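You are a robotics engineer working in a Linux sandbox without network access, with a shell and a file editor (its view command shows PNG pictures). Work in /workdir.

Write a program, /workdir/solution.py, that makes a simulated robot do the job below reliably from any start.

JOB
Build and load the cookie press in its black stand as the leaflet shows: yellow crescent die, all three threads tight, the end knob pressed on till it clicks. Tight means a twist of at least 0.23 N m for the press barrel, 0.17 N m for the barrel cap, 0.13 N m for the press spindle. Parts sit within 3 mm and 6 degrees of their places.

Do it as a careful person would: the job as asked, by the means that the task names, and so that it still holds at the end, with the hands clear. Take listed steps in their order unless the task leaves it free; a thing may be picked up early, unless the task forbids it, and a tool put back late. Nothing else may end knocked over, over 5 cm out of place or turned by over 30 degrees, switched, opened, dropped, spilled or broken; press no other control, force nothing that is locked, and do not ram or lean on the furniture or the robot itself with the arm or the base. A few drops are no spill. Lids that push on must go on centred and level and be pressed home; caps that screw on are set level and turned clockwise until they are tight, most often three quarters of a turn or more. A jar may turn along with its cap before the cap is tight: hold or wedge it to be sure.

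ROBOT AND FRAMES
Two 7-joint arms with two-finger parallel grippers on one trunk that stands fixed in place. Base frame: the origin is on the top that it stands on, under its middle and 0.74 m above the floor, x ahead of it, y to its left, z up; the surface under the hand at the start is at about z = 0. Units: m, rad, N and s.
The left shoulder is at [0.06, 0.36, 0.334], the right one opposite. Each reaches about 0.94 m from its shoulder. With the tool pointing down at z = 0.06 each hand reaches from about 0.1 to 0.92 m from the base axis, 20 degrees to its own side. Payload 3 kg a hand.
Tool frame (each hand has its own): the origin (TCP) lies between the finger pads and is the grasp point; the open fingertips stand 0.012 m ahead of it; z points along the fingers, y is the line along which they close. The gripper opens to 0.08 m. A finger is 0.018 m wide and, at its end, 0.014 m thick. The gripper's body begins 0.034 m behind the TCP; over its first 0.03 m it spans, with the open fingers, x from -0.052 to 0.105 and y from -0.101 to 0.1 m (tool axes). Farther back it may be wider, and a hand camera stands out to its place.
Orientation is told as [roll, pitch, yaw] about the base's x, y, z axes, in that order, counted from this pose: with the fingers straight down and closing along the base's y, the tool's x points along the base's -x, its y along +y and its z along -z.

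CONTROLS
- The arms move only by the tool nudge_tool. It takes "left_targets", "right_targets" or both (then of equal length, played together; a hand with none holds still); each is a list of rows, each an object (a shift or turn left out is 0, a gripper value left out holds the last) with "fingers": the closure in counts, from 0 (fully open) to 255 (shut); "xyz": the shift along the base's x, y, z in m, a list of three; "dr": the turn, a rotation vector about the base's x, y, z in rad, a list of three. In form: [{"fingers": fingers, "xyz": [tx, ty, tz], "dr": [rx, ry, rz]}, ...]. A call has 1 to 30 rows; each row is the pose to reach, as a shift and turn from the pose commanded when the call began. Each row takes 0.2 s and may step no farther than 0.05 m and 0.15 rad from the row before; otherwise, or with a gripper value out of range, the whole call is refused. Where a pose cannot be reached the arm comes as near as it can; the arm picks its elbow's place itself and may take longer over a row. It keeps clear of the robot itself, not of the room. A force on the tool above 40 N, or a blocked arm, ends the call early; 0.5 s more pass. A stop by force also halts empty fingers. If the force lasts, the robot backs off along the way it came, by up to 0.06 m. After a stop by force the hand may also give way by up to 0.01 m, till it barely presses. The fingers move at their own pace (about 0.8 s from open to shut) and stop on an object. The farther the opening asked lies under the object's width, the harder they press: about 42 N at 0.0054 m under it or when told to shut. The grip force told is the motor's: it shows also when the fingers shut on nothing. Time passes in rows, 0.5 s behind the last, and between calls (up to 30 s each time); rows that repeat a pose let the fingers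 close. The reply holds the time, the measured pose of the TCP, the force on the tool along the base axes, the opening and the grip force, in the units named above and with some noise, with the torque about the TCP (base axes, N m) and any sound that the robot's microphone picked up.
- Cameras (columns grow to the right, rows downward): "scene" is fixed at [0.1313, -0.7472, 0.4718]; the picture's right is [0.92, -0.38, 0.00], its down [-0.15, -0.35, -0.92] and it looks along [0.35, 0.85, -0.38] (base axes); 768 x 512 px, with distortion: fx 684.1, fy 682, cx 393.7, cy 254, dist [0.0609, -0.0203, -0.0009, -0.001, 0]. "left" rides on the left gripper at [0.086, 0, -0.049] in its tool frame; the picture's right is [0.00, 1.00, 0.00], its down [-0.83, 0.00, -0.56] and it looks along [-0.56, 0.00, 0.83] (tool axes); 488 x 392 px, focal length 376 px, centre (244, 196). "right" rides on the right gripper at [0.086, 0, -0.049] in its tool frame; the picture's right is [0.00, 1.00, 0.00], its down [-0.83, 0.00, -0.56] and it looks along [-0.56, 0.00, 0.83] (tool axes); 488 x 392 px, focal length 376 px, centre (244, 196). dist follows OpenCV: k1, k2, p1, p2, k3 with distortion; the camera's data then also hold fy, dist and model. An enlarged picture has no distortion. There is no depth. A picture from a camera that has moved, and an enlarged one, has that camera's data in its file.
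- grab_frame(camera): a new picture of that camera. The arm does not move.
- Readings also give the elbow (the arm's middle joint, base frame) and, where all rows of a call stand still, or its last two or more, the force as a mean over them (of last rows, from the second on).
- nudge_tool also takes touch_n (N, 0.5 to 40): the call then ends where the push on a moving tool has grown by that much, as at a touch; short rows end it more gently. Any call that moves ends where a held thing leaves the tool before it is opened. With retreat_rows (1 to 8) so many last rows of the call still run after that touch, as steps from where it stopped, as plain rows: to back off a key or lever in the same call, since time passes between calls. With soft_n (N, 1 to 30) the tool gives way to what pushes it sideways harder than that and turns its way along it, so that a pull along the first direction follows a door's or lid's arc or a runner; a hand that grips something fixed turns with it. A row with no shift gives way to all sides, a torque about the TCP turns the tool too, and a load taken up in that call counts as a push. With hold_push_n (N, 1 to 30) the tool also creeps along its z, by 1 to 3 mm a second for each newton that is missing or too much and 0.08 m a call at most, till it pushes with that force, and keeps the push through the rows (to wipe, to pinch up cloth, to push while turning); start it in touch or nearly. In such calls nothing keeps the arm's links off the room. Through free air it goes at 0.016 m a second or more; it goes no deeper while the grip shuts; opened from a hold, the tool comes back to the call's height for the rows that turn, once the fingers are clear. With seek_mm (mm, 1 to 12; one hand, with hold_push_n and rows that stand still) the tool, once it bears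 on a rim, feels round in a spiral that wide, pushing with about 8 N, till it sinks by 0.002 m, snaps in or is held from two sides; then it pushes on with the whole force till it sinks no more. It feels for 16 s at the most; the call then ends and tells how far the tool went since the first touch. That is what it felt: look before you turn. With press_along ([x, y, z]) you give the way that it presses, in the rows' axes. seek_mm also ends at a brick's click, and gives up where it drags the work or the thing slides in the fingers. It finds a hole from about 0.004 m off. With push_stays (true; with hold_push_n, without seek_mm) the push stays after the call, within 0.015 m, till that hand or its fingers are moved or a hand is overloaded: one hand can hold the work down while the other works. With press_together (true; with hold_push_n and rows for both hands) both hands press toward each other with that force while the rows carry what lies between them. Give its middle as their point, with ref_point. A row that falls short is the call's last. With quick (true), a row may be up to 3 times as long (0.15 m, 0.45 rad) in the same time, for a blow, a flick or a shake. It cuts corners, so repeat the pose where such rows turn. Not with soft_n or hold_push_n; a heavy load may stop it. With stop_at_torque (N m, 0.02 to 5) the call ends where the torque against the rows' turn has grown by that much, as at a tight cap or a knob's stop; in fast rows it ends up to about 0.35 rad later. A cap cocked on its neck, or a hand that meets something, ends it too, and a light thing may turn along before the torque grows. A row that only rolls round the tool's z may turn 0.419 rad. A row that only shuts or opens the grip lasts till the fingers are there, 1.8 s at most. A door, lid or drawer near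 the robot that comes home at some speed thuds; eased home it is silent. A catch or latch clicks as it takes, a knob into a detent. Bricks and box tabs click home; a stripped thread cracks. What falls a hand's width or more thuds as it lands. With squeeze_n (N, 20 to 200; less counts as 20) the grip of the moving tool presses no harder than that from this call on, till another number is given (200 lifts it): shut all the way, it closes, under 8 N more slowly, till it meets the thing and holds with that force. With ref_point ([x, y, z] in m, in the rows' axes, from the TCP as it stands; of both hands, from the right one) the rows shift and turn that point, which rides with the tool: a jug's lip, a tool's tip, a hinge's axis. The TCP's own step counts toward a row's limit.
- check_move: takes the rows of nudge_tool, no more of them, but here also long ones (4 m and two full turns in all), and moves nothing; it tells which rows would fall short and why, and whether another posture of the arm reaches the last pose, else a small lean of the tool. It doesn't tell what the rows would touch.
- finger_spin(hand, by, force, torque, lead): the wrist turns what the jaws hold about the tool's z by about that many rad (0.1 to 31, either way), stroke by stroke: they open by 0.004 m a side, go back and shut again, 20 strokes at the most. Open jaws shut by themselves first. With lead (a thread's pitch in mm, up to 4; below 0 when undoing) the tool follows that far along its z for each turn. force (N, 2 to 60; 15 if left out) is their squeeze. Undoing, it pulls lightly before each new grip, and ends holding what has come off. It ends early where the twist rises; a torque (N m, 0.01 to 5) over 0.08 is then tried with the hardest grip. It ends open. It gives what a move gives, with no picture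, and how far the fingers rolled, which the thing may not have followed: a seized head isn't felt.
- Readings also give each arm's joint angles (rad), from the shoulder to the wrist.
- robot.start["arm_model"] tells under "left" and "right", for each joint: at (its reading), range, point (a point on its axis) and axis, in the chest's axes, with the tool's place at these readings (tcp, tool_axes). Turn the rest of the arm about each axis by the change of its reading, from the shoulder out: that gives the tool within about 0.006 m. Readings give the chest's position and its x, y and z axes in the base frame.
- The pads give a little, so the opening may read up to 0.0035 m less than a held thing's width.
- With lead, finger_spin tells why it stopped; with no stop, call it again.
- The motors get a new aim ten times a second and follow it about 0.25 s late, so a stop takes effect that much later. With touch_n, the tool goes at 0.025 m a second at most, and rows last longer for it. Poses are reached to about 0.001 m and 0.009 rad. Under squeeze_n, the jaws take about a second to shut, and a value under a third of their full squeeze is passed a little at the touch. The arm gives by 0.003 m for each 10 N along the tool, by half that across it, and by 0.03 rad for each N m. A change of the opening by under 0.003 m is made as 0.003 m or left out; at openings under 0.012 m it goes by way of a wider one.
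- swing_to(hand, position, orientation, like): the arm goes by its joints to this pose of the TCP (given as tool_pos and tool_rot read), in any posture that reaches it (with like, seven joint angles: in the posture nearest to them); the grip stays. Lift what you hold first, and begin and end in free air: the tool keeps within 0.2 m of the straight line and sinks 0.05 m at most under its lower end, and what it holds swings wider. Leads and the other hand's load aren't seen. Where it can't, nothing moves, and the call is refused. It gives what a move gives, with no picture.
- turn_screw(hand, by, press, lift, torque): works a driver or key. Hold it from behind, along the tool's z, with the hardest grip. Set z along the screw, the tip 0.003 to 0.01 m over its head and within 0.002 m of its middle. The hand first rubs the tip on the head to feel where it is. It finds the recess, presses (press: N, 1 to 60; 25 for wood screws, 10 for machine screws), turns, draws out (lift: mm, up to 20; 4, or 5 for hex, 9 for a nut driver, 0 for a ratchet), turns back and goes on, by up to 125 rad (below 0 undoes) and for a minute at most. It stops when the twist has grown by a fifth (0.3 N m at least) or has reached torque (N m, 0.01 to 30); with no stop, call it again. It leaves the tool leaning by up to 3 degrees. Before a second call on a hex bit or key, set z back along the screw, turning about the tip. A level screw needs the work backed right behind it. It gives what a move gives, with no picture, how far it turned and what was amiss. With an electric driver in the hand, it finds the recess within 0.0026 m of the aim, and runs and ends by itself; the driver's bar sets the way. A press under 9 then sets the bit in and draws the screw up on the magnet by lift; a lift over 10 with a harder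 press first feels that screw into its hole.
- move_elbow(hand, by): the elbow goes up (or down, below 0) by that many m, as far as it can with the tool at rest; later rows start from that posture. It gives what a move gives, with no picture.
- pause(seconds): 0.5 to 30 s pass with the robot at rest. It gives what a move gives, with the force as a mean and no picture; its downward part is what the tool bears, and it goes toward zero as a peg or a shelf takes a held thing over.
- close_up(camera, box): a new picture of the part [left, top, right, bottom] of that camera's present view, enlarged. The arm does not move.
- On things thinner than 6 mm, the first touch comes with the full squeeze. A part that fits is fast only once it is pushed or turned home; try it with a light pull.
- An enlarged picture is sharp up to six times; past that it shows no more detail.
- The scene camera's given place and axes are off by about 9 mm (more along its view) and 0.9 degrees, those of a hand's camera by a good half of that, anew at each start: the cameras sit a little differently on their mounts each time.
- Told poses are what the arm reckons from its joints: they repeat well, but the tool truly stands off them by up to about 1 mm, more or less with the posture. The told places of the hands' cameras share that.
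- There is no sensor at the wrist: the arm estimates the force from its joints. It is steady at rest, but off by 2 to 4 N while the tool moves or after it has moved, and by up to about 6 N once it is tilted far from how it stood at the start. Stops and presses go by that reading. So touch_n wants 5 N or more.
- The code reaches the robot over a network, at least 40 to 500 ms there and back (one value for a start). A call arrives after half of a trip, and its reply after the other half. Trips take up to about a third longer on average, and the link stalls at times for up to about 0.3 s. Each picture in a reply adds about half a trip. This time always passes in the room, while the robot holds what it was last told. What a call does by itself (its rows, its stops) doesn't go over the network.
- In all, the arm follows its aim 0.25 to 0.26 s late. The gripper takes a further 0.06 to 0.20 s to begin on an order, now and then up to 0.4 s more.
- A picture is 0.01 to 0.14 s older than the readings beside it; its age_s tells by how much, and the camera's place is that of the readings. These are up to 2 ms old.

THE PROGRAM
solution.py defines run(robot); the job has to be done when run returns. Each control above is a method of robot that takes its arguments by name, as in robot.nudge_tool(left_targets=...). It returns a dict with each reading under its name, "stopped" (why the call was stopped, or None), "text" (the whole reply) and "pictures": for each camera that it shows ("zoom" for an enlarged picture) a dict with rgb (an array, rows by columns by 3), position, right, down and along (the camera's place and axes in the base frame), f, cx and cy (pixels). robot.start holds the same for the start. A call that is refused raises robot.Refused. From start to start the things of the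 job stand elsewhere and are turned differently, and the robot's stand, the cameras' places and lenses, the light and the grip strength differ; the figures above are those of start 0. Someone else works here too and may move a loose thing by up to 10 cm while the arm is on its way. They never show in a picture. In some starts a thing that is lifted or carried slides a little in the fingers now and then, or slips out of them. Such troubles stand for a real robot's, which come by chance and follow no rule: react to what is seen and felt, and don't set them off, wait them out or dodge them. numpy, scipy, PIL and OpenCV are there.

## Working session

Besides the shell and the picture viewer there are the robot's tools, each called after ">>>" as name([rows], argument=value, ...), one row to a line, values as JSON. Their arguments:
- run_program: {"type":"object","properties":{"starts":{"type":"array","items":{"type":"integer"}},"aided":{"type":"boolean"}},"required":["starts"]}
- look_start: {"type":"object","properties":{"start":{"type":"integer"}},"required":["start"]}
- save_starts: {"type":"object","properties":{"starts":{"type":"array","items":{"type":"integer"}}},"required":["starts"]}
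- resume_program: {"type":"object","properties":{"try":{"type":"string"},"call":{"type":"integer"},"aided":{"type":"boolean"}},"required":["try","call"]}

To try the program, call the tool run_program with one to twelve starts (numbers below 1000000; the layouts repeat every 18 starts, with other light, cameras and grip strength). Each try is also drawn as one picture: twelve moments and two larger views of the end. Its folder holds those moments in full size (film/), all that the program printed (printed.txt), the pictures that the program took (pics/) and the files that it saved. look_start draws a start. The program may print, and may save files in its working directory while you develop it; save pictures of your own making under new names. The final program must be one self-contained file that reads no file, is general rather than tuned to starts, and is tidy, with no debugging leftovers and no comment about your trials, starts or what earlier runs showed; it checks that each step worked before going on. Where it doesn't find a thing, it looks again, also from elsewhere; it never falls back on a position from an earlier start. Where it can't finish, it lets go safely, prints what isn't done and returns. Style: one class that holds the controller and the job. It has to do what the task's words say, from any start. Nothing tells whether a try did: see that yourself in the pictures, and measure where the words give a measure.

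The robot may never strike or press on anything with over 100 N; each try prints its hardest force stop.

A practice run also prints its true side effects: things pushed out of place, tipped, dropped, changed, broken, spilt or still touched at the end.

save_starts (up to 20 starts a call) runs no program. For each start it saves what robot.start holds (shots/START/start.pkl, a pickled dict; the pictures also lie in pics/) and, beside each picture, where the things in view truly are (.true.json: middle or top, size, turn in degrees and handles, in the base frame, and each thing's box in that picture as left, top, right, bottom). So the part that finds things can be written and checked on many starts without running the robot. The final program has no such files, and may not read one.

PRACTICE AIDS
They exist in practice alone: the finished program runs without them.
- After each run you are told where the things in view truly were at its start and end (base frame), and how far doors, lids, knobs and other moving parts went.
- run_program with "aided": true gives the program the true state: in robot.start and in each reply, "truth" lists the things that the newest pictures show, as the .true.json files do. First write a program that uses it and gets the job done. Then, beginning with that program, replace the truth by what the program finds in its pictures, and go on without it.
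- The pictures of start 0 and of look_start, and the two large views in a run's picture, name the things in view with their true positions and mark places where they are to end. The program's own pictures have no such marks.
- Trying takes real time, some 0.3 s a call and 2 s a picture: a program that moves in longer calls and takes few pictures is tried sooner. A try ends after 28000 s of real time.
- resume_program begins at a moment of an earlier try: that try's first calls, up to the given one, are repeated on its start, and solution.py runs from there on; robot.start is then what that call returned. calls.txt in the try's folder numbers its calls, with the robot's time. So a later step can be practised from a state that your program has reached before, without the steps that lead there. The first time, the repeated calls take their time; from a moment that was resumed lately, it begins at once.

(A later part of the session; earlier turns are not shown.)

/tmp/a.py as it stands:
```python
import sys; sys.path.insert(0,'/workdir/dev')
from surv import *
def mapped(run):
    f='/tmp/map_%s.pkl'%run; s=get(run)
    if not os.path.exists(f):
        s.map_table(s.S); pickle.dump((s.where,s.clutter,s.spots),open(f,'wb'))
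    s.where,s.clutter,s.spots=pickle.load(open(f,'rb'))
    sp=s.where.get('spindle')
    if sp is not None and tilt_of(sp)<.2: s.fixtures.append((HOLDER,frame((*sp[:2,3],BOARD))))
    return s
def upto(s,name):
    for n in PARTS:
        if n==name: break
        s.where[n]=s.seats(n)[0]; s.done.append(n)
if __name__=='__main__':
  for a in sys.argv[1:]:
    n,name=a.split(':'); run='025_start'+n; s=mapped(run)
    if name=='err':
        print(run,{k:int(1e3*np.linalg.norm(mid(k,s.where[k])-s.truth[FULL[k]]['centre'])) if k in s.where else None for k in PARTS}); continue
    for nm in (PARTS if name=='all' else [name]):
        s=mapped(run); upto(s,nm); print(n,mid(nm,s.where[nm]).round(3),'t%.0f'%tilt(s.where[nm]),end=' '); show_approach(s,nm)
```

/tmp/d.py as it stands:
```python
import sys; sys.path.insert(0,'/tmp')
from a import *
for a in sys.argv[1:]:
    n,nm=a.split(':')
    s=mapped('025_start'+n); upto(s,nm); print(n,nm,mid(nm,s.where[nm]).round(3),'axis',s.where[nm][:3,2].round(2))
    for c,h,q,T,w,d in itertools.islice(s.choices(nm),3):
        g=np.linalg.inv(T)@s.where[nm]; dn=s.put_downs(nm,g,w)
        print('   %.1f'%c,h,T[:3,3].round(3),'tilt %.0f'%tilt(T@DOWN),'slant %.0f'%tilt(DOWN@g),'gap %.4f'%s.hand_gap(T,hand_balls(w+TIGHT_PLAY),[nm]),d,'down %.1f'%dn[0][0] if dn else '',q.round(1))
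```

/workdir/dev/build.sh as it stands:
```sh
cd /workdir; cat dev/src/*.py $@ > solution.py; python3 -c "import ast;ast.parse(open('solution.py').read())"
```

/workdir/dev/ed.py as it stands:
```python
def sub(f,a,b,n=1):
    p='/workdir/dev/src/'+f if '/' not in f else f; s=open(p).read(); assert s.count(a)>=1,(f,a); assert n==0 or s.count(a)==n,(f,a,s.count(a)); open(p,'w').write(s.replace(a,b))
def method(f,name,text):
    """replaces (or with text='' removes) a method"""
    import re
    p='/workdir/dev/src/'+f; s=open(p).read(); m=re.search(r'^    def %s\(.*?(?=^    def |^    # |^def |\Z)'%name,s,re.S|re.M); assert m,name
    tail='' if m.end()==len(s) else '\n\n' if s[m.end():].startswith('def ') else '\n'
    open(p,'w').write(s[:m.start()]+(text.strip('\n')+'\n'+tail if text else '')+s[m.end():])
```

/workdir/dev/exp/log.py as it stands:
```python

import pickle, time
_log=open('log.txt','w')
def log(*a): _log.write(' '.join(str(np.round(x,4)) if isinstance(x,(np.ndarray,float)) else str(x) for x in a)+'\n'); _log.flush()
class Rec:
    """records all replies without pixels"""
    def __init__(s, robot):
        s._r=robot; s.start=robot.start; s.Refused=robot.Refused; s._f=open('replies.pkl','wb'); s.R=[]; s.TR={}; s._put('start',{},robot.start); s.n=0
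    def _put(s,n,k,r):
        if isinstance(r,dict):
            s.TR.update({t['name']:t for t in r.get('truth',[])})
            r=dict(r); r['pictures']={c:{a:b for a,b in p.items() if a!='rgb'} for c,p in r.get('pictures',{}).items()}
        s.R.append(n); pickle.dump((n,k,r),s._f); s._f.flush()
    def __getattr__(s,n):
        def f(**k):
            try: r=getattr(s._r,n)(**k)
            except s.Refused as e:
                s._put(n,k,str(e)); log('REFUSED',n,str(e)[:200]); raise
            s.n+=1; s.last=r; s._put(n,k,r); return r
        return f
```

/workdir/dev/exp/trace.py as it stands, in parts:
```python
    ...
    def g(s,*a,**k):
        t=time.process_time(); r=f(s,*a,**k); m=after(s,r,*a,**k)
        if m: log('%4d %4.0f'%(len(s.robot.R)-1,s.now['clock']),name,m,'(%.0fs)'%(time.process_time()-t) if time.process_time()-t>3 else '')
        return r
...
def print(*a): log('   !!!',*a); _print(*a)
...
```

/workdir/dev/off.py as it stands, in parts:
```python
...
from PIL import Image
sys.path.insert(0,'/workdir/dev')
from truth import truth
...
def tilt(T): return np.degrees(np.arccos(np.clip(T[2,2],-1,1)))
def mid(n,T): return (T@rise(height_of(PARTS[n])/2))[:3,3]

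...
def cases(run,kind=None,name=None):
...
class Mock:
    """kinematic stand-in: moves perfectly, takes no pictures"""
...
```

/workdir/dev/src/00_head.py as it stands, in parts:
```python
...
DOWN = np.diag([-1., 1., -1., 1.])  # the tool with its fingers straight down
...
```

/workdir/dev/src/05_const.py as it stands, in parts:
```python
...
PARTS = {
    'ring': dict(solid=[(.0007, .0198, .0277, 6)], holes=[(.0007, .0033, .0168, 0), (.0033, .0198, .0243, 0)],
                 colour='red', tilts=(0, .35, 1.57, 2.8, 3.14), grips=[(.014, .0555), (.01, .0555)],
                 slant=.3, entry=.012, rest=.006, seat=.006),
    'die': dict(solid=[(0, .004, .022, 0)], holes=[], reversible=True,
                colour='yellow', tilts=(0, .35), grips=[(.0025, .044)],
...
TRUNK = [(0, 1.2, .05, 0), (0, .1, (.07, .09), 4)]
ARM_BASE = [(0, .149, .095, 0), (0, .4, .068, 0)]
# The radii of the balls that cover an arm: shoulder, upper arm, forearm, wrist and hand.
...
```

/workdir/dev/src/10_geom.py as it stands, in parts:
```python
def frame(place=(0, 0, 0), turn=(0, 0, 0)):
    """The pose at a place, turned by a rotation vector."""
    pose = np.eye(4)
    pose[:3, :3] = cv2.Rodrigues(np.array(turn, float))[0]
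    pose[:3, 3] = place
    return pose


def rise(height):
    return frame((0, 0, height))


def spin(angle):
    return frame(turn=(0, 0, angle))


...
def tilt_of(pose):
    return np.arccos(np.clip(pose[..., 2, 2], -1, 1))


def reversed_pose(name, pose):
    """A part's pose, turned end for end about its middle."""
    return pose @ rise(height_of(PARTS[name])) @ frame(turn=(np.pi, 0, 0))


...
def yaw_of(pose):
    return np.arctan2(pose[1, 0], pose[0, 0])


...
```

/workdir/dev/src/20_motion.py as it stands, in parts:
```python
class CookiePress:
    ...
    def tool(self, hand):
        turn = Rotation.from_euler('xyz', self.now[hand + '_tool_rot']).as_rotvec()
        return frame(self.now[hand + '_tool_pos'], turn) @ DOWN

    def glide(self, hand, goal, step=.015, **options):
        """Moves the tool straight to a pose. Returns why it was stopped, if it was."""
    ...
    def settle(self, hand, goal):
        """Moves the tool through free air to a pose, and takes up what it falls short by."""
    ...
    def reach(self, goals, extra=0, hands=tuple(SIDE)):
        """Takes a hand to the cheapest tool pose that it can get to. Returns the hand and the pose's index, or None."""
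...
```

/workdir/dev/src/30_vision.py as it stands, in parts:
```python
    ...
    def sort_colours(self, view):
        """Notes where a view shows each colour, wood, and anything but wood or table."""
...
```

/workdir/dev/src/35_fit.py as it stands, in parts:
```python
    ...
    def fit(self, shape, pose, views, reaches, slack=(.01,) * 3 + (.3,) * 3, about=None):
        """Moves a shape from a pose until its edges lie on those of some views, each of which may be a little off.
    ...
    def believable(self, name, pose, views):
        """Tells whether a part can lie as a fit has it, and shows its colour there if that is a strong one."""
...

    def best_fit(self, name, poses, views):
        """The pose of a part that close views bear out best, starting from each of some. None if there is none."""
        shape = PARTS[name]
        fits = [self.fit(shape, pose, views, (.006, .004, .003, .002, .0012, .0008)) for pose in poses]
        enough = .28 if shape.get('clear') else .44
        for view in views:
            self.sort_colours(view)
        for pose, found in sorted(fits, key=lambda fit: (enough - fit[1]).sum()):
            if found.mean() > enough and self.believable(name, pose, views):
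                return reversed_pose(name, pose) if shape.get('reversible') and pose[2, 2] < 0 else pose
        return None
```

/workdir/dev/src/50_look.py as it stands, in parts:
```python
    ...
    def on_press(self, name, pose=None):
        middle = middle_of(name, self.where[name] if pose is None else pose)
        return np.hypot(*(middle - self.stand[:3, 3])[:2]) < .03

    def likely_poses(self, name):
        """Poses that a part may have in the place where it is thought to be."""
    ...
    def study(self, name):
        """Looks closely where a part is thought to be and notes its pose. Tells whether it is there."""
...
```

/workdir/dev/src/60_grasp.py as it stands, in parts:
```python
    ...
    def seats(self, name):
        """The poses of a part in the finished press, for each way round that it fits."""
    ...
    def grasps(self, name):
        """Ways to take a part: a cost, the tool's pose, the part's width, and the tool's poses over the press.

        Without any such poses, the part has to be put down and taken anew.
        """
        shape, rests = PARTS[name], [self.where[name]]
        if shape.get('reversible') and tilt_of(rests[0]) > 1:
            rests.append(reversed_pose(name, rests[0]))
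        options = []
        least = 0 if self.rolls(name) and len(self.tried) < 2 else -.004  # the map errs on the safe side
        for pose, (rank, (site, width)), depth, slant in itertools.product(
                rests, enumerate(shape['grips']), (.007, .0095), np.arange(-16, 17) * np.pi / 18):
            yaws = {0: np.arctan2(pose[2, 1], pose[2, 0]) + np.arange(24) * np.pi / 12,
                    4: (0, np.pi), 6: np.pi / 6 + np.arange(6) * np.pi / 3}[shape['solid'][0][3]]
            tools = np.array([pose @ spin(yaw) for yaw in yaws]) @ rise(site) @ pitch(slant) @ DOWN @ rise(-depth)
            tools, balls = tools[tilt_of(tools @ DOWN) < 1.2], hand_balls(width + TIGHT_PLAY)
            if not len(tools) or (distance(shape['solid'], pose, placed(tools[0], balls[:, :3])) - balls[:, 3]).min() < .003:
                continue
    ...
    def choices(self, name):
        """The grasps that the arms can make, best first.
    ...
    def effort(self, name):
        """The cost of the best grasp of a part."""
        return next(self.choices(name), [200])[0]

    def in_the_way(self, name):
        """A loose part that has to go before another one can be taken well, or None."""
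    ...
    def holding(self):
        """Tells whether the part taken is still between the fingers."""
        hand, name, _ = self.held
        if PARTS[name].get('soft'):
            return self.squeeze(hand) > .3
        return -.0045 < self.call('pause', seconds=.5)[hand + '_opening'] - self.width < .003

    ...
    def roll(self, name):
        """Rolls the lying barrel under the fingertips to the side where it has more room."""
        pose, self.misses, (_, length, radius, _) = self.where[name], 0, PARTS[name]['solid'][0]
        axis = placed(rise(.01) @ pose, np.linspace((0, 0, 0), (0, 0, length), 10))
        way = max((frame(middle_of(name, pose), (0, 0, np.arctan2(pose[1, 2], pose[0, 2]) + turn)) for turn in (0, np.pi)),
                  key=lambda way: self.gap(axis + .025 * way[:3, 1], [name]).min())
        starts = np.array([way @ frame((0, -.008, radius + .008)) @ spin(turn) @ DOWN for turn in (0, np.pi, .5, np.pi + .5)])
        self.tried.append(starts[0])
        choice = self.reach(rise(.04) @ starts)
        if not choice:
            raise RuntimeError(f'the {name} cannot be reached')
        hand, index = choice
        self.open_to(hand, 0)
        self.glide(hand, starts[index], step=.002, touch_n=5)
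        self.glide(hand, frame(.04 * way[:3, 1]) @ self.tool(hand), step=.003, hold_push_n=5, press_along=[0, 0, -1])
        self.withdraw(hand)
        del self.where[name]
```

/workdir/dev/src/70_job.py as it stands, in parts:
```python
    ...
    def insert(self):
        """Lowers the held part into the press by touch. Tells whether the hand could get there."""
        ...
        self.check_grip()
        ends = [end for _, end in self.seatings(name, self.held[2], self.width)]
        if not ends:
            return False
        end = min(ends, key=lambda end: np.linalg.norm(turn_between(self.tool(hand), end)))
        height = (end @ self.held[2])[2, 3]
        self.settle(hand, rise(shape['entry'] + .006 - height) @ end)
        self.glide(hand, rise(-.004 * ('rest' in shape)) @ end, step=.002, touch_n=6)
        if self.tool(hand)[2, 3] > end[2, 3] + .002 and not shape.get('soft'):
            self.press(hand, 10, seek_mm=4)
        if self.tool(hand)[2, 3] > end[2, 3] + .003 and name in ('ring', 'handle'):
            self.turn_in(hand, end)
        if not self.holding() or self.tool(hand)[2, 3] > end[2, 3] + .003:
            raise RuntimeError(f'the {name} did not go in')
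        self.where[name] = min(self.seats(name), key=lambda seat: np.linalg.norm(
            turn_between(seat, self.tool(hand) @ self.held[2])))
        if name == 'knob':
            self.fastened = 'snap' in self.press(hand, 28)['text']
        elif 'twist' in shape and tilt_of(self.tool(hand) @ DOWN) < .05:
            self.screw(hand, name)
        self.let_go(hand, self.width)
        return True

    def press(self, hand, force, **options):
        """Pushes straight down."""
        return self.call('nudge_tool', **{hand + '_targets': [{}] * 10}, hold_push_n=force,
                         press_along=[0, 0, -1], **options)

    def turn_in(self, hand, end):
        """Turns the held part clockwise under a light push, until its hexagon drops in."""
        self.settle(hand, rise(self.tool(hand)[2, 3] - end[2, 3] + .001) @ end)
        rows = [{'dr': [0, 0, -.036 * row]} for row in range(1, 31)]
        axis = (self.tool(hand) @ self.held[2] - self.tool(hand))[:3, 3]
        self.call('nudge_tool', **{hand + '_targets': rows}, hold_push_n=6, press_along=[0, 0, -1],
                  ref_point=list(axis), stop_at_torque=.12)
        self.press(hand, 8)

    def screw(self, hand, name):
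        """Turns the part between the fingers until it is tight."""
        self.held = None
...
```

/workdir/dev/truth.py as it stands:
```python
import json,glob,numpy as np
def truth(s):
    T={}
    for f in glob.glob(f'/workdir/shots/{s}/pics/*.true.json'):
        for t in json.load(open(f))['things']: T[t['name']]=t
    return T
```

```bash
cd /workdir; cat > /tmp/e7.py <<'E'
import sys; sys.path.insert(0,'/workdir/dev')
from ed import *
sub('05_const.py',"(0, .149, .095, 0)","(0, .149, .097, 0)")
method('35_fit.py','best_fit','''
    def best_fit(self, name, poses, views):
        """The pose of a part that close views bear out best, starting from each of some. None if there is none."""
        shape, fits = PARTS[name], []
        for view in views:
            self.sort_colours(view)
        for _ in range(3):
            for start in poses:
                pose, found = self.fit(shape, start, views, (.006, .004, .003, .002, .0012, .0008))
                spare = found - (.28 if shape.get('clear') else .44)
                fits.append((max(spare.sum(), spare.mean()), pose))
            fits.sort(key=lambda fit: -fit[0])
            score, pose = next((fit for fit in fits if self.believable(name, fit[1], views)), (0, None))
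            if pose is None:
                return None
            # The fit may have caught on the wrong edges, so it starts anew from all round the best so far.
            poses = [nudged for sign in (-1, 1) for nudged in (
                pose @ spin(.4 * sign), pose @ rise(.012 * sign), *(frame(shift) @ pose for shift in .007 * sign * np.eye(3)))]
        if score <= 0:
            return None
        return reversed_pose(name, pose) if shape.get('reversible') and pose[2, 2] < 0 else pose
''')
method('70_job.py','turn_in','''
    def turn_in(self, hand, end):
        """Lifts the held part, turns it a little and lowers it again, until its hexagon drops in. Returns the end pose."""
        above = rise(self.tool(hand)[2, 3] - end[2, 3] + .002)
        for turn in (.13, -.13, .26, -.26, .39, -.39, .52):
            turned = self.stand @ spin(turn) @ np.linalg.inv(self.stand) @ end
            self.settle(hand, above @ turned)
            self.glide(hand, rise(-.004) @ turned, step=.002, touch_n=6)
            if self.tool(hand)[2, 3] < end[2, 3] + .003:
                return
''')
sub('70_job.py'," Returns the end pose.","")
sub('70_job.py',"""        if self.tool(hand)[2, 3] > end[2, 3] + .002 and not shape.get('soft'):
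            self.press(hand, 10, seek_mm=4)
        if self.tool(hand)[2, 3] > end[2, 3] + .003 and name in ('ring', 'handle'):
            self.turn_in(hand, end)
        if not self.holding() or self.tool(hand)[2, 3] > end[2, 3] + .003:
            raise RuntimeError(f'the {name} did not go in')
""","""        if self.short_of(hand, end) > .002 and not shape.get('soft'):
            self.press(hand, 10, seek_mm=4)
        if self.short_of(hand, end) > .003 and name in ('ring', 'handle'):
            self.turn_in(hand, end)
        screws = 'twist' in shape and tilt_of(end @ DOWN) < .1
        if screws and .003 < self.short_of(hand, end) < .015:  # its thread may have caught, so it must not be lifted
            self.settle(hand, rise(self.short_of(hand, end)) @ end)
        elif not self.holding() or self.short_of(hand, end) > .003:
            raise RuntimeError(f'the {name} did not go in')
""")
sub('70_job.py',"elif 'twist' in shape and tilt_of(self.tool(hand) @ DOWN) < .05:","elif screws:")
sub('70_job.py',"    def press(self, hand,",'''    def short_of(self, hand, goal):
        return self.tool(hand)[2, 3] - goal[2, 3]

    def press(self, hand,''')
sub('70_job.py',"rise(self.tool(hand)[2, 3] - end[2, 3] + .002)","rise(self.short_of(hand, end) + .002)")
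sub('70_job.py',"if self.tool(hand)[2, 3] < end[2, 3] + .003:","if self.short_of(hand, end) < .003:")
sub('60_grasp.py',"least = 0 if","least = .002 if")
sub('60_grasp.py',"""        starts = np.array([way @ frame((0, -.008, radius + .008)) @ spin(turn) @ DOWN for turn in (0, np.pi, .5, np.pi + .5)])
        self.tried.append(starts[0])
        choice = self.reach(rise(.04) @ starts)
""","""        leans, turns = np.reshape(np.meshgrid(np.linspace(-.6, .6, 7), (0, np.pi)), (2, -1))
        starts = np.array([way @ frame((0, -.008, radius - .003), (0, lean, 0)) @ spin(turn) @ rise(.012) @ DOWN
                           for lean, turn in zip(leans, turns)])
        self.tried.append(starts[0])
        choice = self.reach(rise(.04) @ starts, 4 * np.abs(leans))
""")
E
python3 /tmp/e7.py; bash dev/lg.sh 027_start9 "study knob" 8 200;  cat > /tmp/f.py <<'E'
import sys; sys.path.insert(0,'/workdir/dev')
from off import *
for run in sys.argv[2:]:
    seen=set()
    for c in cases(run,'study'):
        n=c['name']; s=c['s']
        if n not in sys.argv[1].split(',') or c['call'] in seen: continue
        seen.add(c['call']); t=time.time(); s.look_round=lambda *a,**k:c['views']; ok=s.study(n); T=c['truth']
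        if not ok: print(run[9:],c['call'],n,'none'); continue
        p=s.where[n]; sh=s.fit(PARTS[n],p,c['views'],(.0008,))[1].mean()
        print(run[9:],c['call'],n,'err',(1e3*(mid(n,p)-T['centre'])).round(0),'t %.0f/%.0f'%(tilt(p),T['tilt']),'yaw err %.0f'%((np.degrees(yaw_of(p))-T['yaw']+30)%60-30) if n=='spindle' else '','%.2f %.0fs'%(sh,time.time()-t),flush=True)
E
(python3 /tmp/f.py barrel,spindle 027_start16 027_start6 > /tmp/o1 2>&1 & python3 /tmp/f.py barrel,spindle 027_start14 027_start9 > /tmp/o2 2>&1; wait); cat /tmp/o1 /tmp/o2
```

```text
 570 1324 study knob mid [ 0.2678 -0.1887  0.016 ] t0.0 y-0.0 true [0.268, -0.189, 0.017] t0 y-49.0 share 0.62 
 572 1332 approach left tool [0.2678 -0.1887 0.0240 t0.0 y-90.0] grip [-0.0 0.0 16.0 | 0.0 0.0 90.0] direct True 
          last look: shift [-0.   0.1  0. ] share 0.07
   !!! Trying again: the knob is no longer where it was
 581 1344 study knob unknown true [0.332, -0.143, 0.017] t0 y-48.0 share 0.07 
 610 1383 map_table 12 views; missing []; leaflets ['[0.4280 0.0360 0.0000 t0.0 y5.0]', '[0.4840 0.7700 0.0000 t0.0 y0.0]'] (6s)
 616 1398 study knob mid [ 0.3312 -0.143   0.0154] t0.0 y0.0 true [0.332, -0.143, 0.017] t0 y-48.0 share 0.61 
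 617 1405 approach left tool [0.3312 -0.1430 0.0234 t0.0 y-60.0] grip [0.0 0.0 16.0 | 0.0 0.0 120.0] direct True 
16 144 barrel err [-0. -0.  1.] t 93/93  0.38 6s
16 163 barrel err [ 0. -0.  1.] t 92/93  0.38 6s
16 182 barrel err [-0. -0.  1.] t 92/93  0.37 6s
16 205 barrel err [-1.  1.  1.] t 93/93  0.35 6s
16 238 barrel err [-1.  1. -1.] t 0/0  0.37 11s
16 273 barrel err [-1.  1. -1.] t 0/0  0.38 6s
16 325 barrel err [-1.  1. -1.] t 0/0  0.38 6s
16 371 barrel err [-1.  1. -1.] t 0/0  0.36 6s
16 400 barrel err [-0.  1. -0.] t 0/0  0.50 4s
16 543 spindle err [-0. -0. -1.] t 0/0 yaw err -1 0.53 3s
16 575 spindle err [-1.  1. -1.] t 1/0 yaw err 3 0.55 2s
6 157 barrel err [-0.  0. -0.] t 92/93  0.39 6s
6 200 barrel err [ 0. -1. -1.] t 0/0  0.37 12s
6 234 barrel err [ 0. -0. -1.] t 0/0  0.42 6s
6 266 barrel err [ 0. -0.  0.] t 1/0  0.46 4s
6 400 spindle err [ 0. -0. -1.] t 0/0 yaw err -1 0.55 3s
6 432 spindle err [-0. -0. -2.] t 0/0 yaw err 0 0.57 2s
14 147 barrel err [-0. -0.  1.] t 92/93  0.44 6s
14 187 barrel err [-0.  0. -0.] t 94/94  0.43 11s
14 217 barrel err [-0.  1. -1.] t 0/0  0.37 11s
14 248 barrel err [-1. -0.  0.] t 1/0  0.50 4s
14 378 spindle err [-0. -0. -0.] t 0/0 yaw err 1 0.53 3s
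14 410 spindle err [-0.  0. -1.] t 0/0 yaw err 2 0.59 2s
9 116 barrel none
9 152 barrel err [-2.  1. -0.] t 92/93  0.42 6s
9 244 barrel err [-1.  0. -0.] t 93/93  0.38 12s
9 288 barrel err [-1. -0.  0.] t 0/0  0.37 5s
9 312 barrel err [-1. -0. -1.] t 0/0  0.40 11s
9 338 barrel err [-1.  1. -1.] t 0/0  0.49 4s
9 487 spindle err [-1. -0. -1.] t 0/0 yaw err 1 0.52 3s
9 517 spindle err [-1.  0. -1.] t 1/0 yaw err -1 0.55 2s
```

```bash
cd /workdir; cat > /tmp/h.py <<'E'
import sys; sys.path.insert(0,'/tmp')
from a import *
for n in (14,16,13,6):
    s=mapped('025_start%d'%n); upto(s,'barrel'); c=next(s.choices('barrel'),None); print(n,mid('barrel',s.where['barrel']).round(3),c and round(c[0],1)); m=Mock(s); g=s.glide
    s.glide=lambda h,T,**k:(print('   ',h,T[:3,3].round(3),'tilt %.0f'%tilt(T@DOWN),k),g(h,T,**k))[1]
    try: s.roll('barrel')
    except RuntimeError as e: print(e)
for n in (9,14,8):
    s=mapped('025_start%d'%n); upto(s,'die'); print(n,s.effort('die'),s.in_the_way('die')); s.where.pop('barrel'); print(s.effort('die'),s.in_the_way('die'))
E
cat > /tmp/ph.py <<'E'
import sys; sys.path.insert(0,'/workdir/dev')
from off import *
names=list(PARTS)
for run in sys.argv[1:]:
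    last={}
    for c in cases(run,'study'):
        if c['s'].on_press(c['name']): last[c['name']]=c
    for k,c in last.items():
        if k=='knob': continue
        s=c['s']; n=names[names.index(k)+1]; s.done=list(s.done)+[k]; s.where[n]=s.seats(n)[0]; p=s.best_fit(n,s.likely_poses(n),c['views'])
        print(run[9:],n,'ok' if p is None else 'PHANTOM %.2f z %.3f t%.0f'%(s.fit(PARTS[n],p,c['views'],(.0008,))[1].mean(),p[2,3],tilt(p)),end='; ',flush=True)
E
(python3 /tmp/h.py > /tmp/o1 2>&1 & python3 /tmp/ph.py 027_start6 027_start9 027_start14 027_start16 > /tmp/o2 2>&1; wait); cat /tmp/o1 /tmp/o2
```

```text
14 [0.342 0.469 0.026] None
    left [0.352 0.473 0.056] tilt 34 {'step': 0.002, 'touch_n': 5}
    left [0.333 0.438 0.056] tilt 34 {'step': 0.003, 'hold_push_n': 5, 'press_along': [0, 0, -1]}
    left [0.363 0.422 0.105] tilt 34 {'step': 0.008}
16 [0.354 0.461 0.026] 45.8
    left [0.356 0.469 0.058] tilt 0 {'step': 0.002, 'touch_n': 5}
    left [0.346 0.43  0.058] tilt 0 {'step': 0.003, 'hold_push_n': 5, 'press_along': [0, 0, -1]}
    left [0.346 0.43  0.118] tilt 0 {'step': 0.008}
13 [0.296 0.463 0.035] 22.6
the barrel cannot be reached
6 [0.457 0.329 0.025] 25.3
    left [0.465 0.333 0.056] tilt 23 {'step': 0.002, 'touch_n': 5}
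    left [0.444 0.299 0.056] tilt 23 {'step': 0.003, 'hold_push_n': 5, 'press_along': [0, 0, -1]}
    left [0.464 0.287 0.112] tilt 23 {'step': 0.008}
9 200 barrel
4.744035792662632 None
14 3.586404718809615 None
3.586404718809615 None
8 4.661523478576791 None
4.661523478576791 None
6 die ok; 6 barrel PHANTOM 0.39 z 0.012 t7; 6 dough ok; 6 piston PHANTOM 0.53 z 0.103 t11; 6 cap ok; 6 spindle PHANTOM 0.45 z 0.201 t179; 6 handle ok; 6 knob ok; 9 die ok; 9 barrel PHANTOM 0.29 z 0.012 t6; 9 dough ok; 9 piston ok; 9 cap ok; 9 spindle ok; 9 handle ok; 9 knob ok; 14 die ok; 14 barrel PHANTOM 0.33 z 0.014 t2; 14 dough ok; 14 piston ok; 14 cap ok; 14 spindle ok; 14 handle ok; 14 knob ok; 16 die ok; 16 barrel PHANTOM 0.33 z 0.003 t3; 16 dough ok; 16 piston ok; 16 cap ok; 16 spindle ok; 16 handle ok; 16 knob ok; 
```

```bash
cd /workdir; bash dev/build.sh dev/exp/log.py dev/exp/trace.py dev/exp/cases.py
cp -r dev/src dev/old/src_028
```

```text
(no output)
```

>>> run_program(starts=[34,26,31,18,21,35,19,28], aided=true)

```text
start 34: the program ran to its end; ended at 1507 s after 637 calls; force stops 0; side effects: none; picture: runs/028_start34/film.png
truly, at the start (base frame, m): nose ring middle [0.379, 0.186, 0.017], turned -147.0 degrees; crescent die middle [0.237, 0.277, 0.018], turned -85.0 degrees; dough log middle [0.342, 0.298, 0.034], turned 1.0 degrees; press piston middle [0.22, -0.034, 0.024], turned -82.0 degrees; cross handle middle [0.29, -0.181, 0.015], turned -1.0 degrees; press barrel middle [0.354, 0.462, 0.025], turned 72.0 degrees; barrel cap middle [0.418, -0.023, 0.02], turned 162.0 degrees; press spindle middle [0.36, -0.21, 0.063], turned -90.0 degrees; end knob middle [0.291, -0.281, 0.009], turned -32.0 degrees; cookie press leaflet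 middle [0.606, 0.122, 0.133], turned -97.0 degrees; thumb nut middle [0.46, 0.47, 0.008], turned -90.0 degrees; spindle board middle [0.32, -0.125, 0.019], turned -90.0 degrees; die board middle [0.282, 0.282, 0.008], turned -85.0 degrees; upper bearing block middle [0.393, 0.505, 0.019], turned -90.0 degrees; flower die middle [0.245, 0.193, 0.018], turned -85.0 degrees; star die middle [0.229, 0.362, 0.018], turned -85.0 degrees
truly, at the end (base frame, m): nose ring middle [0.33, 0.08, 0.016], turned 90.0 degrees; crescent die middle [0.33, 0.08, 0.011], turned -89.0 degrees; dough log middle [0.33, 0.081, 0.039], turned -7.0 degrees; press piston middle [0.329, 0.08, 0.085], turned -79.0 degrees; cross handle middle [0.33, 0.08, 0.198], turned 80.0 degrees; press barrel middle [0.33, 0.08, 0.06], turned -124.0 degrees; barrel cap middle [0.33, 0.08, 0.111], turned 153.0 degrees; press spindle middle [0.33, 0.08, 0.16], turned -107.0 degrees; end knob middle [0.33, 0.08, 0.214], turned -3.0 degrees
Trying again: the ring is no longer where it was
Trying again: the barrel cannot be reached
Trying again: the barrel cannot be reached
Trying again: the dough did not come up with the hand

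start 26: the program ran to its end; ended at 1229 s after 507 calls; force stops 0; side effects: none; picture: runs/028_start26/film.png
truly, at the start (base frame, m): nose ring middle [0.335, 0.198, 0.016], turned 44.0 degrees; crescent die middle [0.198, 0.284, 0.018], turned -92.0 degrees; dough log middle [0.323, 0.294, 0.034], turned -171.0 degrees; press piston middle [0.251, -0.178, 0.028], turned -19.0 degrees; cross handle middle [0.193, -0.259, 0.015], turned 157.0 degrees; press barrel middle [0.325, 0.373, 0.031], turned -138.0 degrees; barrel cap middle [0.27, -0.074, 0.023], turned -148.0 degrees; press spindle middle [0.282, -0.278, 0.063], turned -91.0 degrees; end knob middle [0.323, -0.296, 0.017], turned 44.0 degrees; cookie press leaflet middle [0.544, 0.091, 0.133], turned -96.0 degrees; thumb nut middle [0.41, 0.42, 0.008], turned -90.0 degrees; upper bearing block middle [0.343, 0.455, 0.019], turned -90.0 degrees; die board middle [0.243, 0.283, 0.008], turned -92.0 degrees; flower die middle [0.195, 0.2, 0.018], turned -92.0 degrees; dough chute middle [0.42, 0.53, 0.017], turned -90.0 degrees; middle bearing block middle [0.275, 0.455, 0.021], turned -90.0 degrees
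truly, at the end (base frame, m): nose ring middle [0.28, 0.03, 0.016], turned 152.0 degrees; crescent die middle [0.28, 0.029, 0.011], turned -33.0 degrees; dough log middle [0.282, 0.029, 0.039], turned 159.0 degrees; press piston middle [0.28, 0.03, 0.085], turned -33.0 degrees; cross handle middle [0.28, 0.03, 0.198], turned -150.0 degrees; press barrel middle [0.28, 0.03, 0.06], turned -166.0 degrees; barrel cap middle [0.28, 0.03, 0.112], turned -160.0 degrees; press spindle middle [0.28, 0.03, 0.16], turned -150.0 degrees; end knob middle [0.28, 0.03, 0.214], turned 73.0 degrees; plain roller middle [0.306, 0.979, 0.036], turned -90.0 degrees; dough roller leaflet middle [0.584, 0.72, 0.133], turned -90.0 degrees; dough chute middle [0.42, 0.91, 0.017], turned -90.0 degrees; handwheel roller middle [0.216, 0.97, 0.036], turned -90.0 degrees; bridge bar middle [0.417, 0.72, 0.006], turned -90.0 degrees

start 31: the program ran to its end; ended at 1828 s after 819 calls; force stops 0; side effects: none; picture: runs/028_start31/film.png
truly, at the start (base frame, m): nose ring middle [0.387, 0.268, 0.015], turned -154.0 degrees; crescent die middle [0.233, 0.342, 0.018], turned -84.0 degrees; dough log middle [0.415, 0.361, 0.017], turned 94.0 degrees; press piston middle [0.247, -0.028, 0.028], turned -19.0 degrees; cross handle middle [0.31, -0.107, 0.015], turned -7.0 degrees; press barrel middle [0.296, 0.463, 0.033], turned -166.0 degrees; barrel cap middle [0.352, 0.064, 0.022], turned -61.0 degrees; press spindle middle [0.36, -0.16, 0.063], turned -90.0 degrees; end knob middle [0.369, -0.215, 0.009], turned 92.0 degrees; cookie press leaflet middle [0.589, 0.16, 0.133], turned -81.0 degrees; thumb nut middle [0.46, 0.52, 0.008], turned -90.0 degrees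; upper bearing block middle [0.393, 0.555, 0.019], turned -90.0 degrees; die board middle [0.278, 0.347, 0.008], turned -84.0 degrees; middle bearing block middle [0.325, 0.555, 0.021], turned -90.0 degrees; dough chute middle [0.47, 0.63, 0.017], turned -90.0 degrees; upper bearing block middle [0.393, 0.625, 0.019], turned -90.0 degrees
truly, at the end (base frame, m): nose ring middle [0.33, 0.129, 0.016], turned -90.0 degrees; dough log middle [0.33, 0.128, 0.039], turned 63.0 degrees; press piston middle [0.33, 0.13, 0.085], turned 7.0 degrees; cross handle middle [0.33, 0.129, 0.198], turned 41.0 degrees; press barrel middle [0.33, 0.129, 0.06], turned -2.0 degrees; barrel cap middle [0.33, 0.129, 0.112], turned -66.0 degrees; press spindle middle [0.33, 0.129, 0.16], turned -140.0 degrees; end knob middle [0.33, 0.129, 0.214], turned 123.0 degrees
Trying again: the dough did not come up with the hand
Trying again: the dough did not come up with the hand
Trying again: the cap did not come up with the hand

start 18: the program ran to its end; ended at 454 s after 227 calls; force stops 0; side effects: press ring is still touched; picture: runs/028_start18/film.png
truly, at the start (base frame, m): nose ring middle [0.386, 0.198, 0.017], turned -91.0 degrees; dough log middle [0.337, 0.276, 0.034], turned -172.0 degrees; press piston middle [0.286, 0.015, 0.024], turned -31.0 degrees; cross handle middle [0.224, -0.14, 0.012], turned -108.0 degrees; press barrel middle [0.327, 0.362, 0.033], turned -59.0 degrees; barrel cap middle [0.362, -0.007, 0.023], turned 114.0 degrees; press spindle middle [0.36, -0.21, 0.063], turned -90.0 degrees; end knob middle [0.415, -0.22, 0.012], turned -83.0 degrees; cookie press leaflet middle [0.574, 0.05, 0.133], turned -81.0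 degrees; die board middle [0.281, 0.276, 0.008], turned -80.0 degrees; thumb nut middle [0.46, 0.47, 0.008], turned -90.0 degrees; upper bearing block middle [0.393, 0.505, 0.019], turned -90.0 degrees; spindle board middle [0.32, -0.125, 0.019], turned -90.0 degrees; dough chute middle [0.47, 0.58, 0.017], turned -90.0 degrees
truly, at the end (base frame, m): nose ring middle [0.353, -0.82, 0.412], turned -91.0 degrees; crescent die middle [0.236, 0.268, 0.018], turned -80.0 degrees; dough log middle [0.337, 0.276, 0.034], turned -172.0 degrees; press piston middle [0.286, 0.015, 0.024], turned -31.0 degrees; cross handle middle [0.224, -0.14, 0.012], turned -108.0 degrees; press barrel middle [0.413, 0.388, 0.025], turned -159.0 degrees; barrel cap middle [0.362, -0.007, 0.023], turned 114.0 degrees
Trying again: the ring did not go in
Not done: ring, die, barrel, dough, piston, cap, spindle, handle, knob (the ring was not found)

start 21: the program ran to its end; ended at 1199 s after 466 calls; force stops 0; side effects: none; picture: runs/028_start21/film.png
truly, at the start (base frame, m): nose ring middle [0.344, 0.008, 0.01], turned 130.0 degrees; crescent die middle [0.185, 0.13, 0.018], turned -94.0 degrees; dough log middle [0.31, 0.143, 0.034], turned 176.0 degrees; press piston middle [0.255, -0.417, 0.024], turned -9.0 degrees; cross handle middle [0.281, -0.156, 0.015], turned 149.0 degrees; press barrel middle [0.275, 0.209, 0.056], turned -94.0 degrees; barrel cap middle [0.171, -0.182, 0.02], turned -85.0 degrees; press spindle middle [0.31, -0.36, 0.063], turned -90.0 degrees; end knob middle [0.365, -0.184, 0.012], turned -173.0 degrees; cookie press leaflet middle [0.523, 0.025, 0.133], turned -84.0 degrees; die board middle [0.23, 0.127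, 0.008], turned -94.0 degrees; spindle board middle [0.27, -0.275, 0.019], turned -90.0 degrees; thumb nut middle [0.41, 0.32, 0.008], turned -90.0 degrees; flower die middle [0.179, 0.045, 0.018], turned -94.0 degrees; star die middle [0.19, 0.215, 0.018], turned -94.0 degrees
truly, at the end (base frame, m): nose ring middle [0.28, -0.07, 0.016], turned 150.0 degrees; crescent die middle [0.28, -0.07, 0.011], turned -89.0 degrees; dough log middle [0.282, -0.069, 0.039], turned 179.0 degrees; press piston middle [0.28, -0.071, 0.085], turned -152.0 degrees; cross handle middle [0.28, -0.07, 0.198], turned 117.0 degrees; press barrel middle [0.28, -0.07, 0.06], turned -120.0 degrees; barrel cap middle [0.28, -0.07, 0.111], turned -57.0 degrees; press spindle middle [0.28, -0.07, 0.16], turned -123.0 degrees; end knob middle [0.28, -0.07, 0.214], turned -168.0 degrees

start 35: the program ran to its end; ended at 1636 s after 606 calls; force stops 0; side effects: none; picture: runs/028_start35/film.png
truly, at the start (base frame, m): nose ring middle [0.398, 0.099, 0.015], turned 144.0 degrees; crescent die middle [0.275, 0.235, 0.018], turned -90.0 degrees; dough log middle [0.376, 0.182, 0.034], turned 140.0 degrees; press piston middle [0.244, -0.192, 0.028], turned -151.0 degrees; cross handle middle [0.305, -0.276, 0.015], turned -11.0 degrees; press barrel middle [0.36, 0.361, 0.031], turned -152.0 degrees; barrel cap middle [0.38, -0.182, 0.023], turned 113.0 degrees; press spindle middle [0.377, -0.255, 0.063], turned -76.0 degrees; end knob middle [0.296, -0.179, 0.017], turned 0.0 degrees; cookie press leaflet middle [0.597, 0.112, 0.133], turned -96.0 degrees; spindle board middle [0.318, -0.182, 0.019], turned -76.0 degrees; die board middle [0.32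, 0.235, 0.008], turned -90.0 degrees; flower die middle [0.275, 0.15, 0.018], turned -90.0 degrees; thumb nut middle [0.46, 0.42, 0.008], turned -90.0 degrees
truly, at the end (base frame, m): nose ring middle [0.33, 0.03, 0.016], turned 149.0 degrees; crescent die middle [0.331, 0.031, 0.011], turned -75.0 degrees; dough log middle [0.33, 0.03, 0.039], turned 135.0 degrees; press piston middle [0.329, 0.03, 0.085], turned -139.0 degrees; cross handle middle [0.33, 0.03, 0.198], turned 36.0 degrees; press barrel middle [0.33, 0.03, 0.06], turned -164.0 degrees; barrel cap middle [0.33, 0.03, 0.112], turned 109.0 degrees; press spindle middle [0.33, 0.03, 0.16], turned -138.0 degrees; end knob middle [0.33, 0.03, 0.214], turned 60.0 degrees
Trying again: the fingers did not get round the die
Trying again: the barrel did not come up with the hand

start 19: the program ran to its end; ended at 1785 s after 738 calls; force stops 0; side effects: none; picture: runs/028_start19/film.png
truly, at the start (base frame, m): nose ring middle [0.37, 0.082, 0.018], turned -31.0 degrees; crescent die middle [0.245, 0.173, 0.018], turned -92.0 degrees; dough log middle [0.343, 0.176, 0.034], turned -114.0 degrees; press piston middle [0.222, -0.125, 0.025], turned 129.0 degrees; cross handle middle [0.266, -0.263, 0.015], turned -151.0 degrees; press barrel middle [0.38, 0.365, 0.025], turned -135.0 degrees; barrel cap middle [0.38, -0.113, 0.023], turned -38.0 degrees; press spindle middle [0.36, -0.31, 0.063], turned -90.0 degrees; end knob middle [0.453, -0.227, 0.009], turned -61.0 degrees; cookie press leaflet middle [0.582, -0.031, 0.133], turned -96.0 degrees; die board middle [0.29, 0.172, 0.008], turned -92.0 degrees; thumb nut middle [0.46, 0.37, 0.008], turned -90.0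 degrees; flower die middle [0.242, 0.088, 0.018], turned -92.0 degrees; spindle board middle [0.32, -0.225, 0.019], turned -90.0 degrees; star die middle [0.248, 0.258, 0.018], turned -92.0 degrees; upper bearing block middle [0.393, 0.405, 0.019], turned -90.0 degrees
truly, at the end (base frame, m): nose ring middle [0.33, -0.02, 0.016], turned -31.0 degrees; dough log middle [0.33, -0.019, 0.039], turned -152.0 degrees; press piston middle [0.331, -0.021, 0.085], turned -93.0 degrees; cross handle middle [0.33, -0.02, 0.198], turned -120.0 degrees; press barrel middle [0.33, -0.02, 0.06], turned -75.0 degrees; barrel cap middle [0.33, -0.02, 0.112], turned -53.0 degrees; press spindle middle [0.33, -0.02, 0.16], turned -176.0 degrees; end knob middle [0.33, -0.02, 0.214], turned -79.0 degrees
Trying again: the piston did not come up with the hand
Trying again: the knob did not go in

start 28: the program ran to its end; ended at 1729 s after 566 calls; force stops 0; side effects: none; picture: runs/028_start28/film.png
truly, at the start (base frame, m): nose ring middle [0.293, 0.18, 0.018], turned -179.0 degrees; crescent die middle [0.179, 0.214, 0.018], turned -85.0 degrees; dough log middle [0.238, 0.277, 0.034], turned 112.0 degrees; press piston middle [0.245, -0.217, 0.028], turned 119.0 degrees; cross handle middle [0.305, -0.293, 0.012], turned 92.0 degrees; press barrel middle [0.303, 0.402, 0.025], turned 64.0 degrees; barrel cap middle [0.271, -0.075, 0.023], turned 110.0 degrees; press spindle middle [0.252, -0.268, 0.063], turned -87.0 degrees; end knob middle [0.073, -0.161, 0.01], turned 88.0 degrees; cookie press leaflet middle [0.454, 0.02, 0.133], turned -95.0 degrees; die board middle [0.224, 0.218, 0.008], turned -85.0 degrees; thumb nut middle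 [0.36, 0.42, 0.008], turned -90.0 degrees; flower die middle [0.187, 0.129, 0.018], turned -85.0 degrees; star die middle [0.172, 0.298, 0.018], turned -85.0 degrees; upper bearing block middle [0.294, 0.457, 0.019], turned -94.0 degrees; spindle board middle [0.209, -0.185, 0.019], turned -87.0 degrees
truly, at the end (base frame, m): nose ring middle [0.229, 0.03, 0.016], turned 150.0 degrees; crescent die middle [0.229, 0.029, 0.011], turned -98.0 degrees; dough log middle [0.23, 0.03, 0.039], turned 107.0 degrees; cross handle middle [0.229, 0.03, 0.198], turned 152.0 degrees; press barrel middle [0.229, 0.03, 0.06], turned -173.0 degrees; barrel cap middle [0.229, 0.03, 0.112], turned 88.0 degrees; press spindle middle [0.229, 0.03, 0.16], turned -157.0 degrees; end knob middle [0.229, 0.03, 0.214], turned -153.0 degrees; dough roller leaflet middle [0.534, 0.72, 0.133], turned -90.0 degrees; dough chute middle [0.37, 0.91, 0.017], turned -90.0 degrees; plain roller middle [0.256, 0.979, 0.036], turned -90.0 degrees; bridge bar middle [0.367, 0.72, 0.006], turned -90.0 degrees
Trying again: the ring did not come up with the hand
```

```bash
cd /workdir
head -42 runs/028_start18/log.txt | grep -v "no way" | cut -c1-215
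```

```text
  46   76 calibrate left [0.3307 0.0795 0.0000 t0.0 y-0.1] 
  70  132 calibrate right [0.3314 0.0796 0.0000 t0.0 y0.1] 
  70  132 map_table 12 views; missing []; leaflets ['[0.4780 0.0320 0.0000 t0.0 y10.0]', '[0.5380 0.7700 0.0000 t0.0 y0.0]'] (12s)
  77  159 study ring mid [0.3865 0.1979 0.0176] t12.9 y29.8 true [0.386, 0.198, 0.017] t14 y-91.0 share 0.55 (5s)
  79  169 approach right tool [0.3890 0.1982 0.0284 t12.9 y179.0] grip [0.0 0.0 21.0 | -0.0 0.0 -30.0] direct True 
          last look: shift [-0.5 -1.3  0.2] share 0.74
  88  179 pick open 0.0554 force 28.1 grip [-0.2 0.0 21.5 | -0.0 0.0 -29.9] 
  93  186 check_grip [-0.6 0.0 21.1 | 0.4 -0.0 -29.9] mid [0.3313 0.08   0.0345] true [0.33, 0.079, 0.027] t1 y-30.0 share 0.49 
  95  189 glide right goal [0.3309 0.0791 0.0231 t0.4 y-120.0] at [0.3312 0.0798 0.0364 t0.2 y-120.1] touch F[-0.1, 1.6, -0.5] 
  96  206 press {'seek_mm': 4} at [0.3308 0.0800 0.0335 t0.8 y-119.8] the right tool went since the first touch: [-0.0003, 0.0006, -0.001] 
 100  211 glide right goal [0.3309 0.0791 0.0231 t0.4 y-112.5] at [0.3304 0.0785 0.0334 t0.6 y-112.5] touch F[0.9, -0.6, 0.2] 
 103  215 glide right goal [0.3308 0.0792 0.0231 t0.4 y-127.4] at [0.3306 0.0793 0.0349 t0.3 y-127.2] touch F[0.5, 0.4, -0.7] 
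 107  220 glide right goal [0.3310 0.0791 0.0231 t0.4 y-105.1] at [0.3309 0.0797 0.0353 t0.5 y-104.8] touch F[0.3, 1.6, 0.2] 
 110  224 glide right goal [0.3308 0.0792 0.0231 t0.4 y-134.9] at [0.3306 0.0798 0.0351 t0.1 y-134.8] touch F[-1.7, 1.9, -0.7] 
 114  231 glide right goal [0.3310 0.0791 0.0231 t0.4 y-97.6] at [0.3313 0.0771 0.0341 t0.9 y-98.1] touch F[1.6, 1.4, -1.0] 
 118  237 glide right goal [0.3307 0.0793 0.0231 t0.4 y-142.3] at [0.3292 0.0793 0.0357 t0.7 y-142.1] touch F[0.1, 1.3, -0.5] 
 122  242 glide right goal [0.3311 0.0791 0.0231 t0.4 y-90.2] at [0.3319 0.0788 0.0354 t0.4 y-89.4] touch F[3.4, -1.9, -0.5] 
 122  242 turn_in [0.3319 0.0788 0.0354 t0.4 y-89.4] 
   !!! Trying again: the ring did not go in
 152  280 map_table 12 views; missing []; leaflets ['[0.4780 0.0320 0.0000 t0.0 y10.0]', '[0.5380 0.7700 0.0000 t0.0 y0.0]'] (13s)
 158  304 study ring unknown true [0.346, -0.819, 0.416] t6 y-110.0 share 0.30 (6s)
 158  304 map_table 12 views; missing ['ring']; leaflets ['[0.4780 0.0320 0.0000 t0.0 y10.0]', '[0.5380 0.7700 0.0000 t0.0 y0.0]'] (12s)
 166  335 study ring unknown true [0.314, 0.05, 0.152] t6 y-50.0 share 0.37 (6s)
 192  373 map_table 12 views; missing ['ring']; leaflets ['[0.4780 0.0320 0.0000 t0.0 y10.0]', '[0.5380 0.7700 0.0000 t0.0 y0.0]'] (12s)
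 199  399 study ring unknown true [0.308, 0.091, 0.148] t17 y-121.0 share 0.33 (6s)
 225  438 map_table 12 views; missing ['ring']; leaflets ['[0.4780 0.0320 0.0000 t0.0 y10.0]', '[0.5380 0.7700 0.0000 t0.0 y0.0]'] (11s)
   !!! Not done: ring, die, barrel, dough, piston, cap, spindle, handle, knob (the ring was not found)
```

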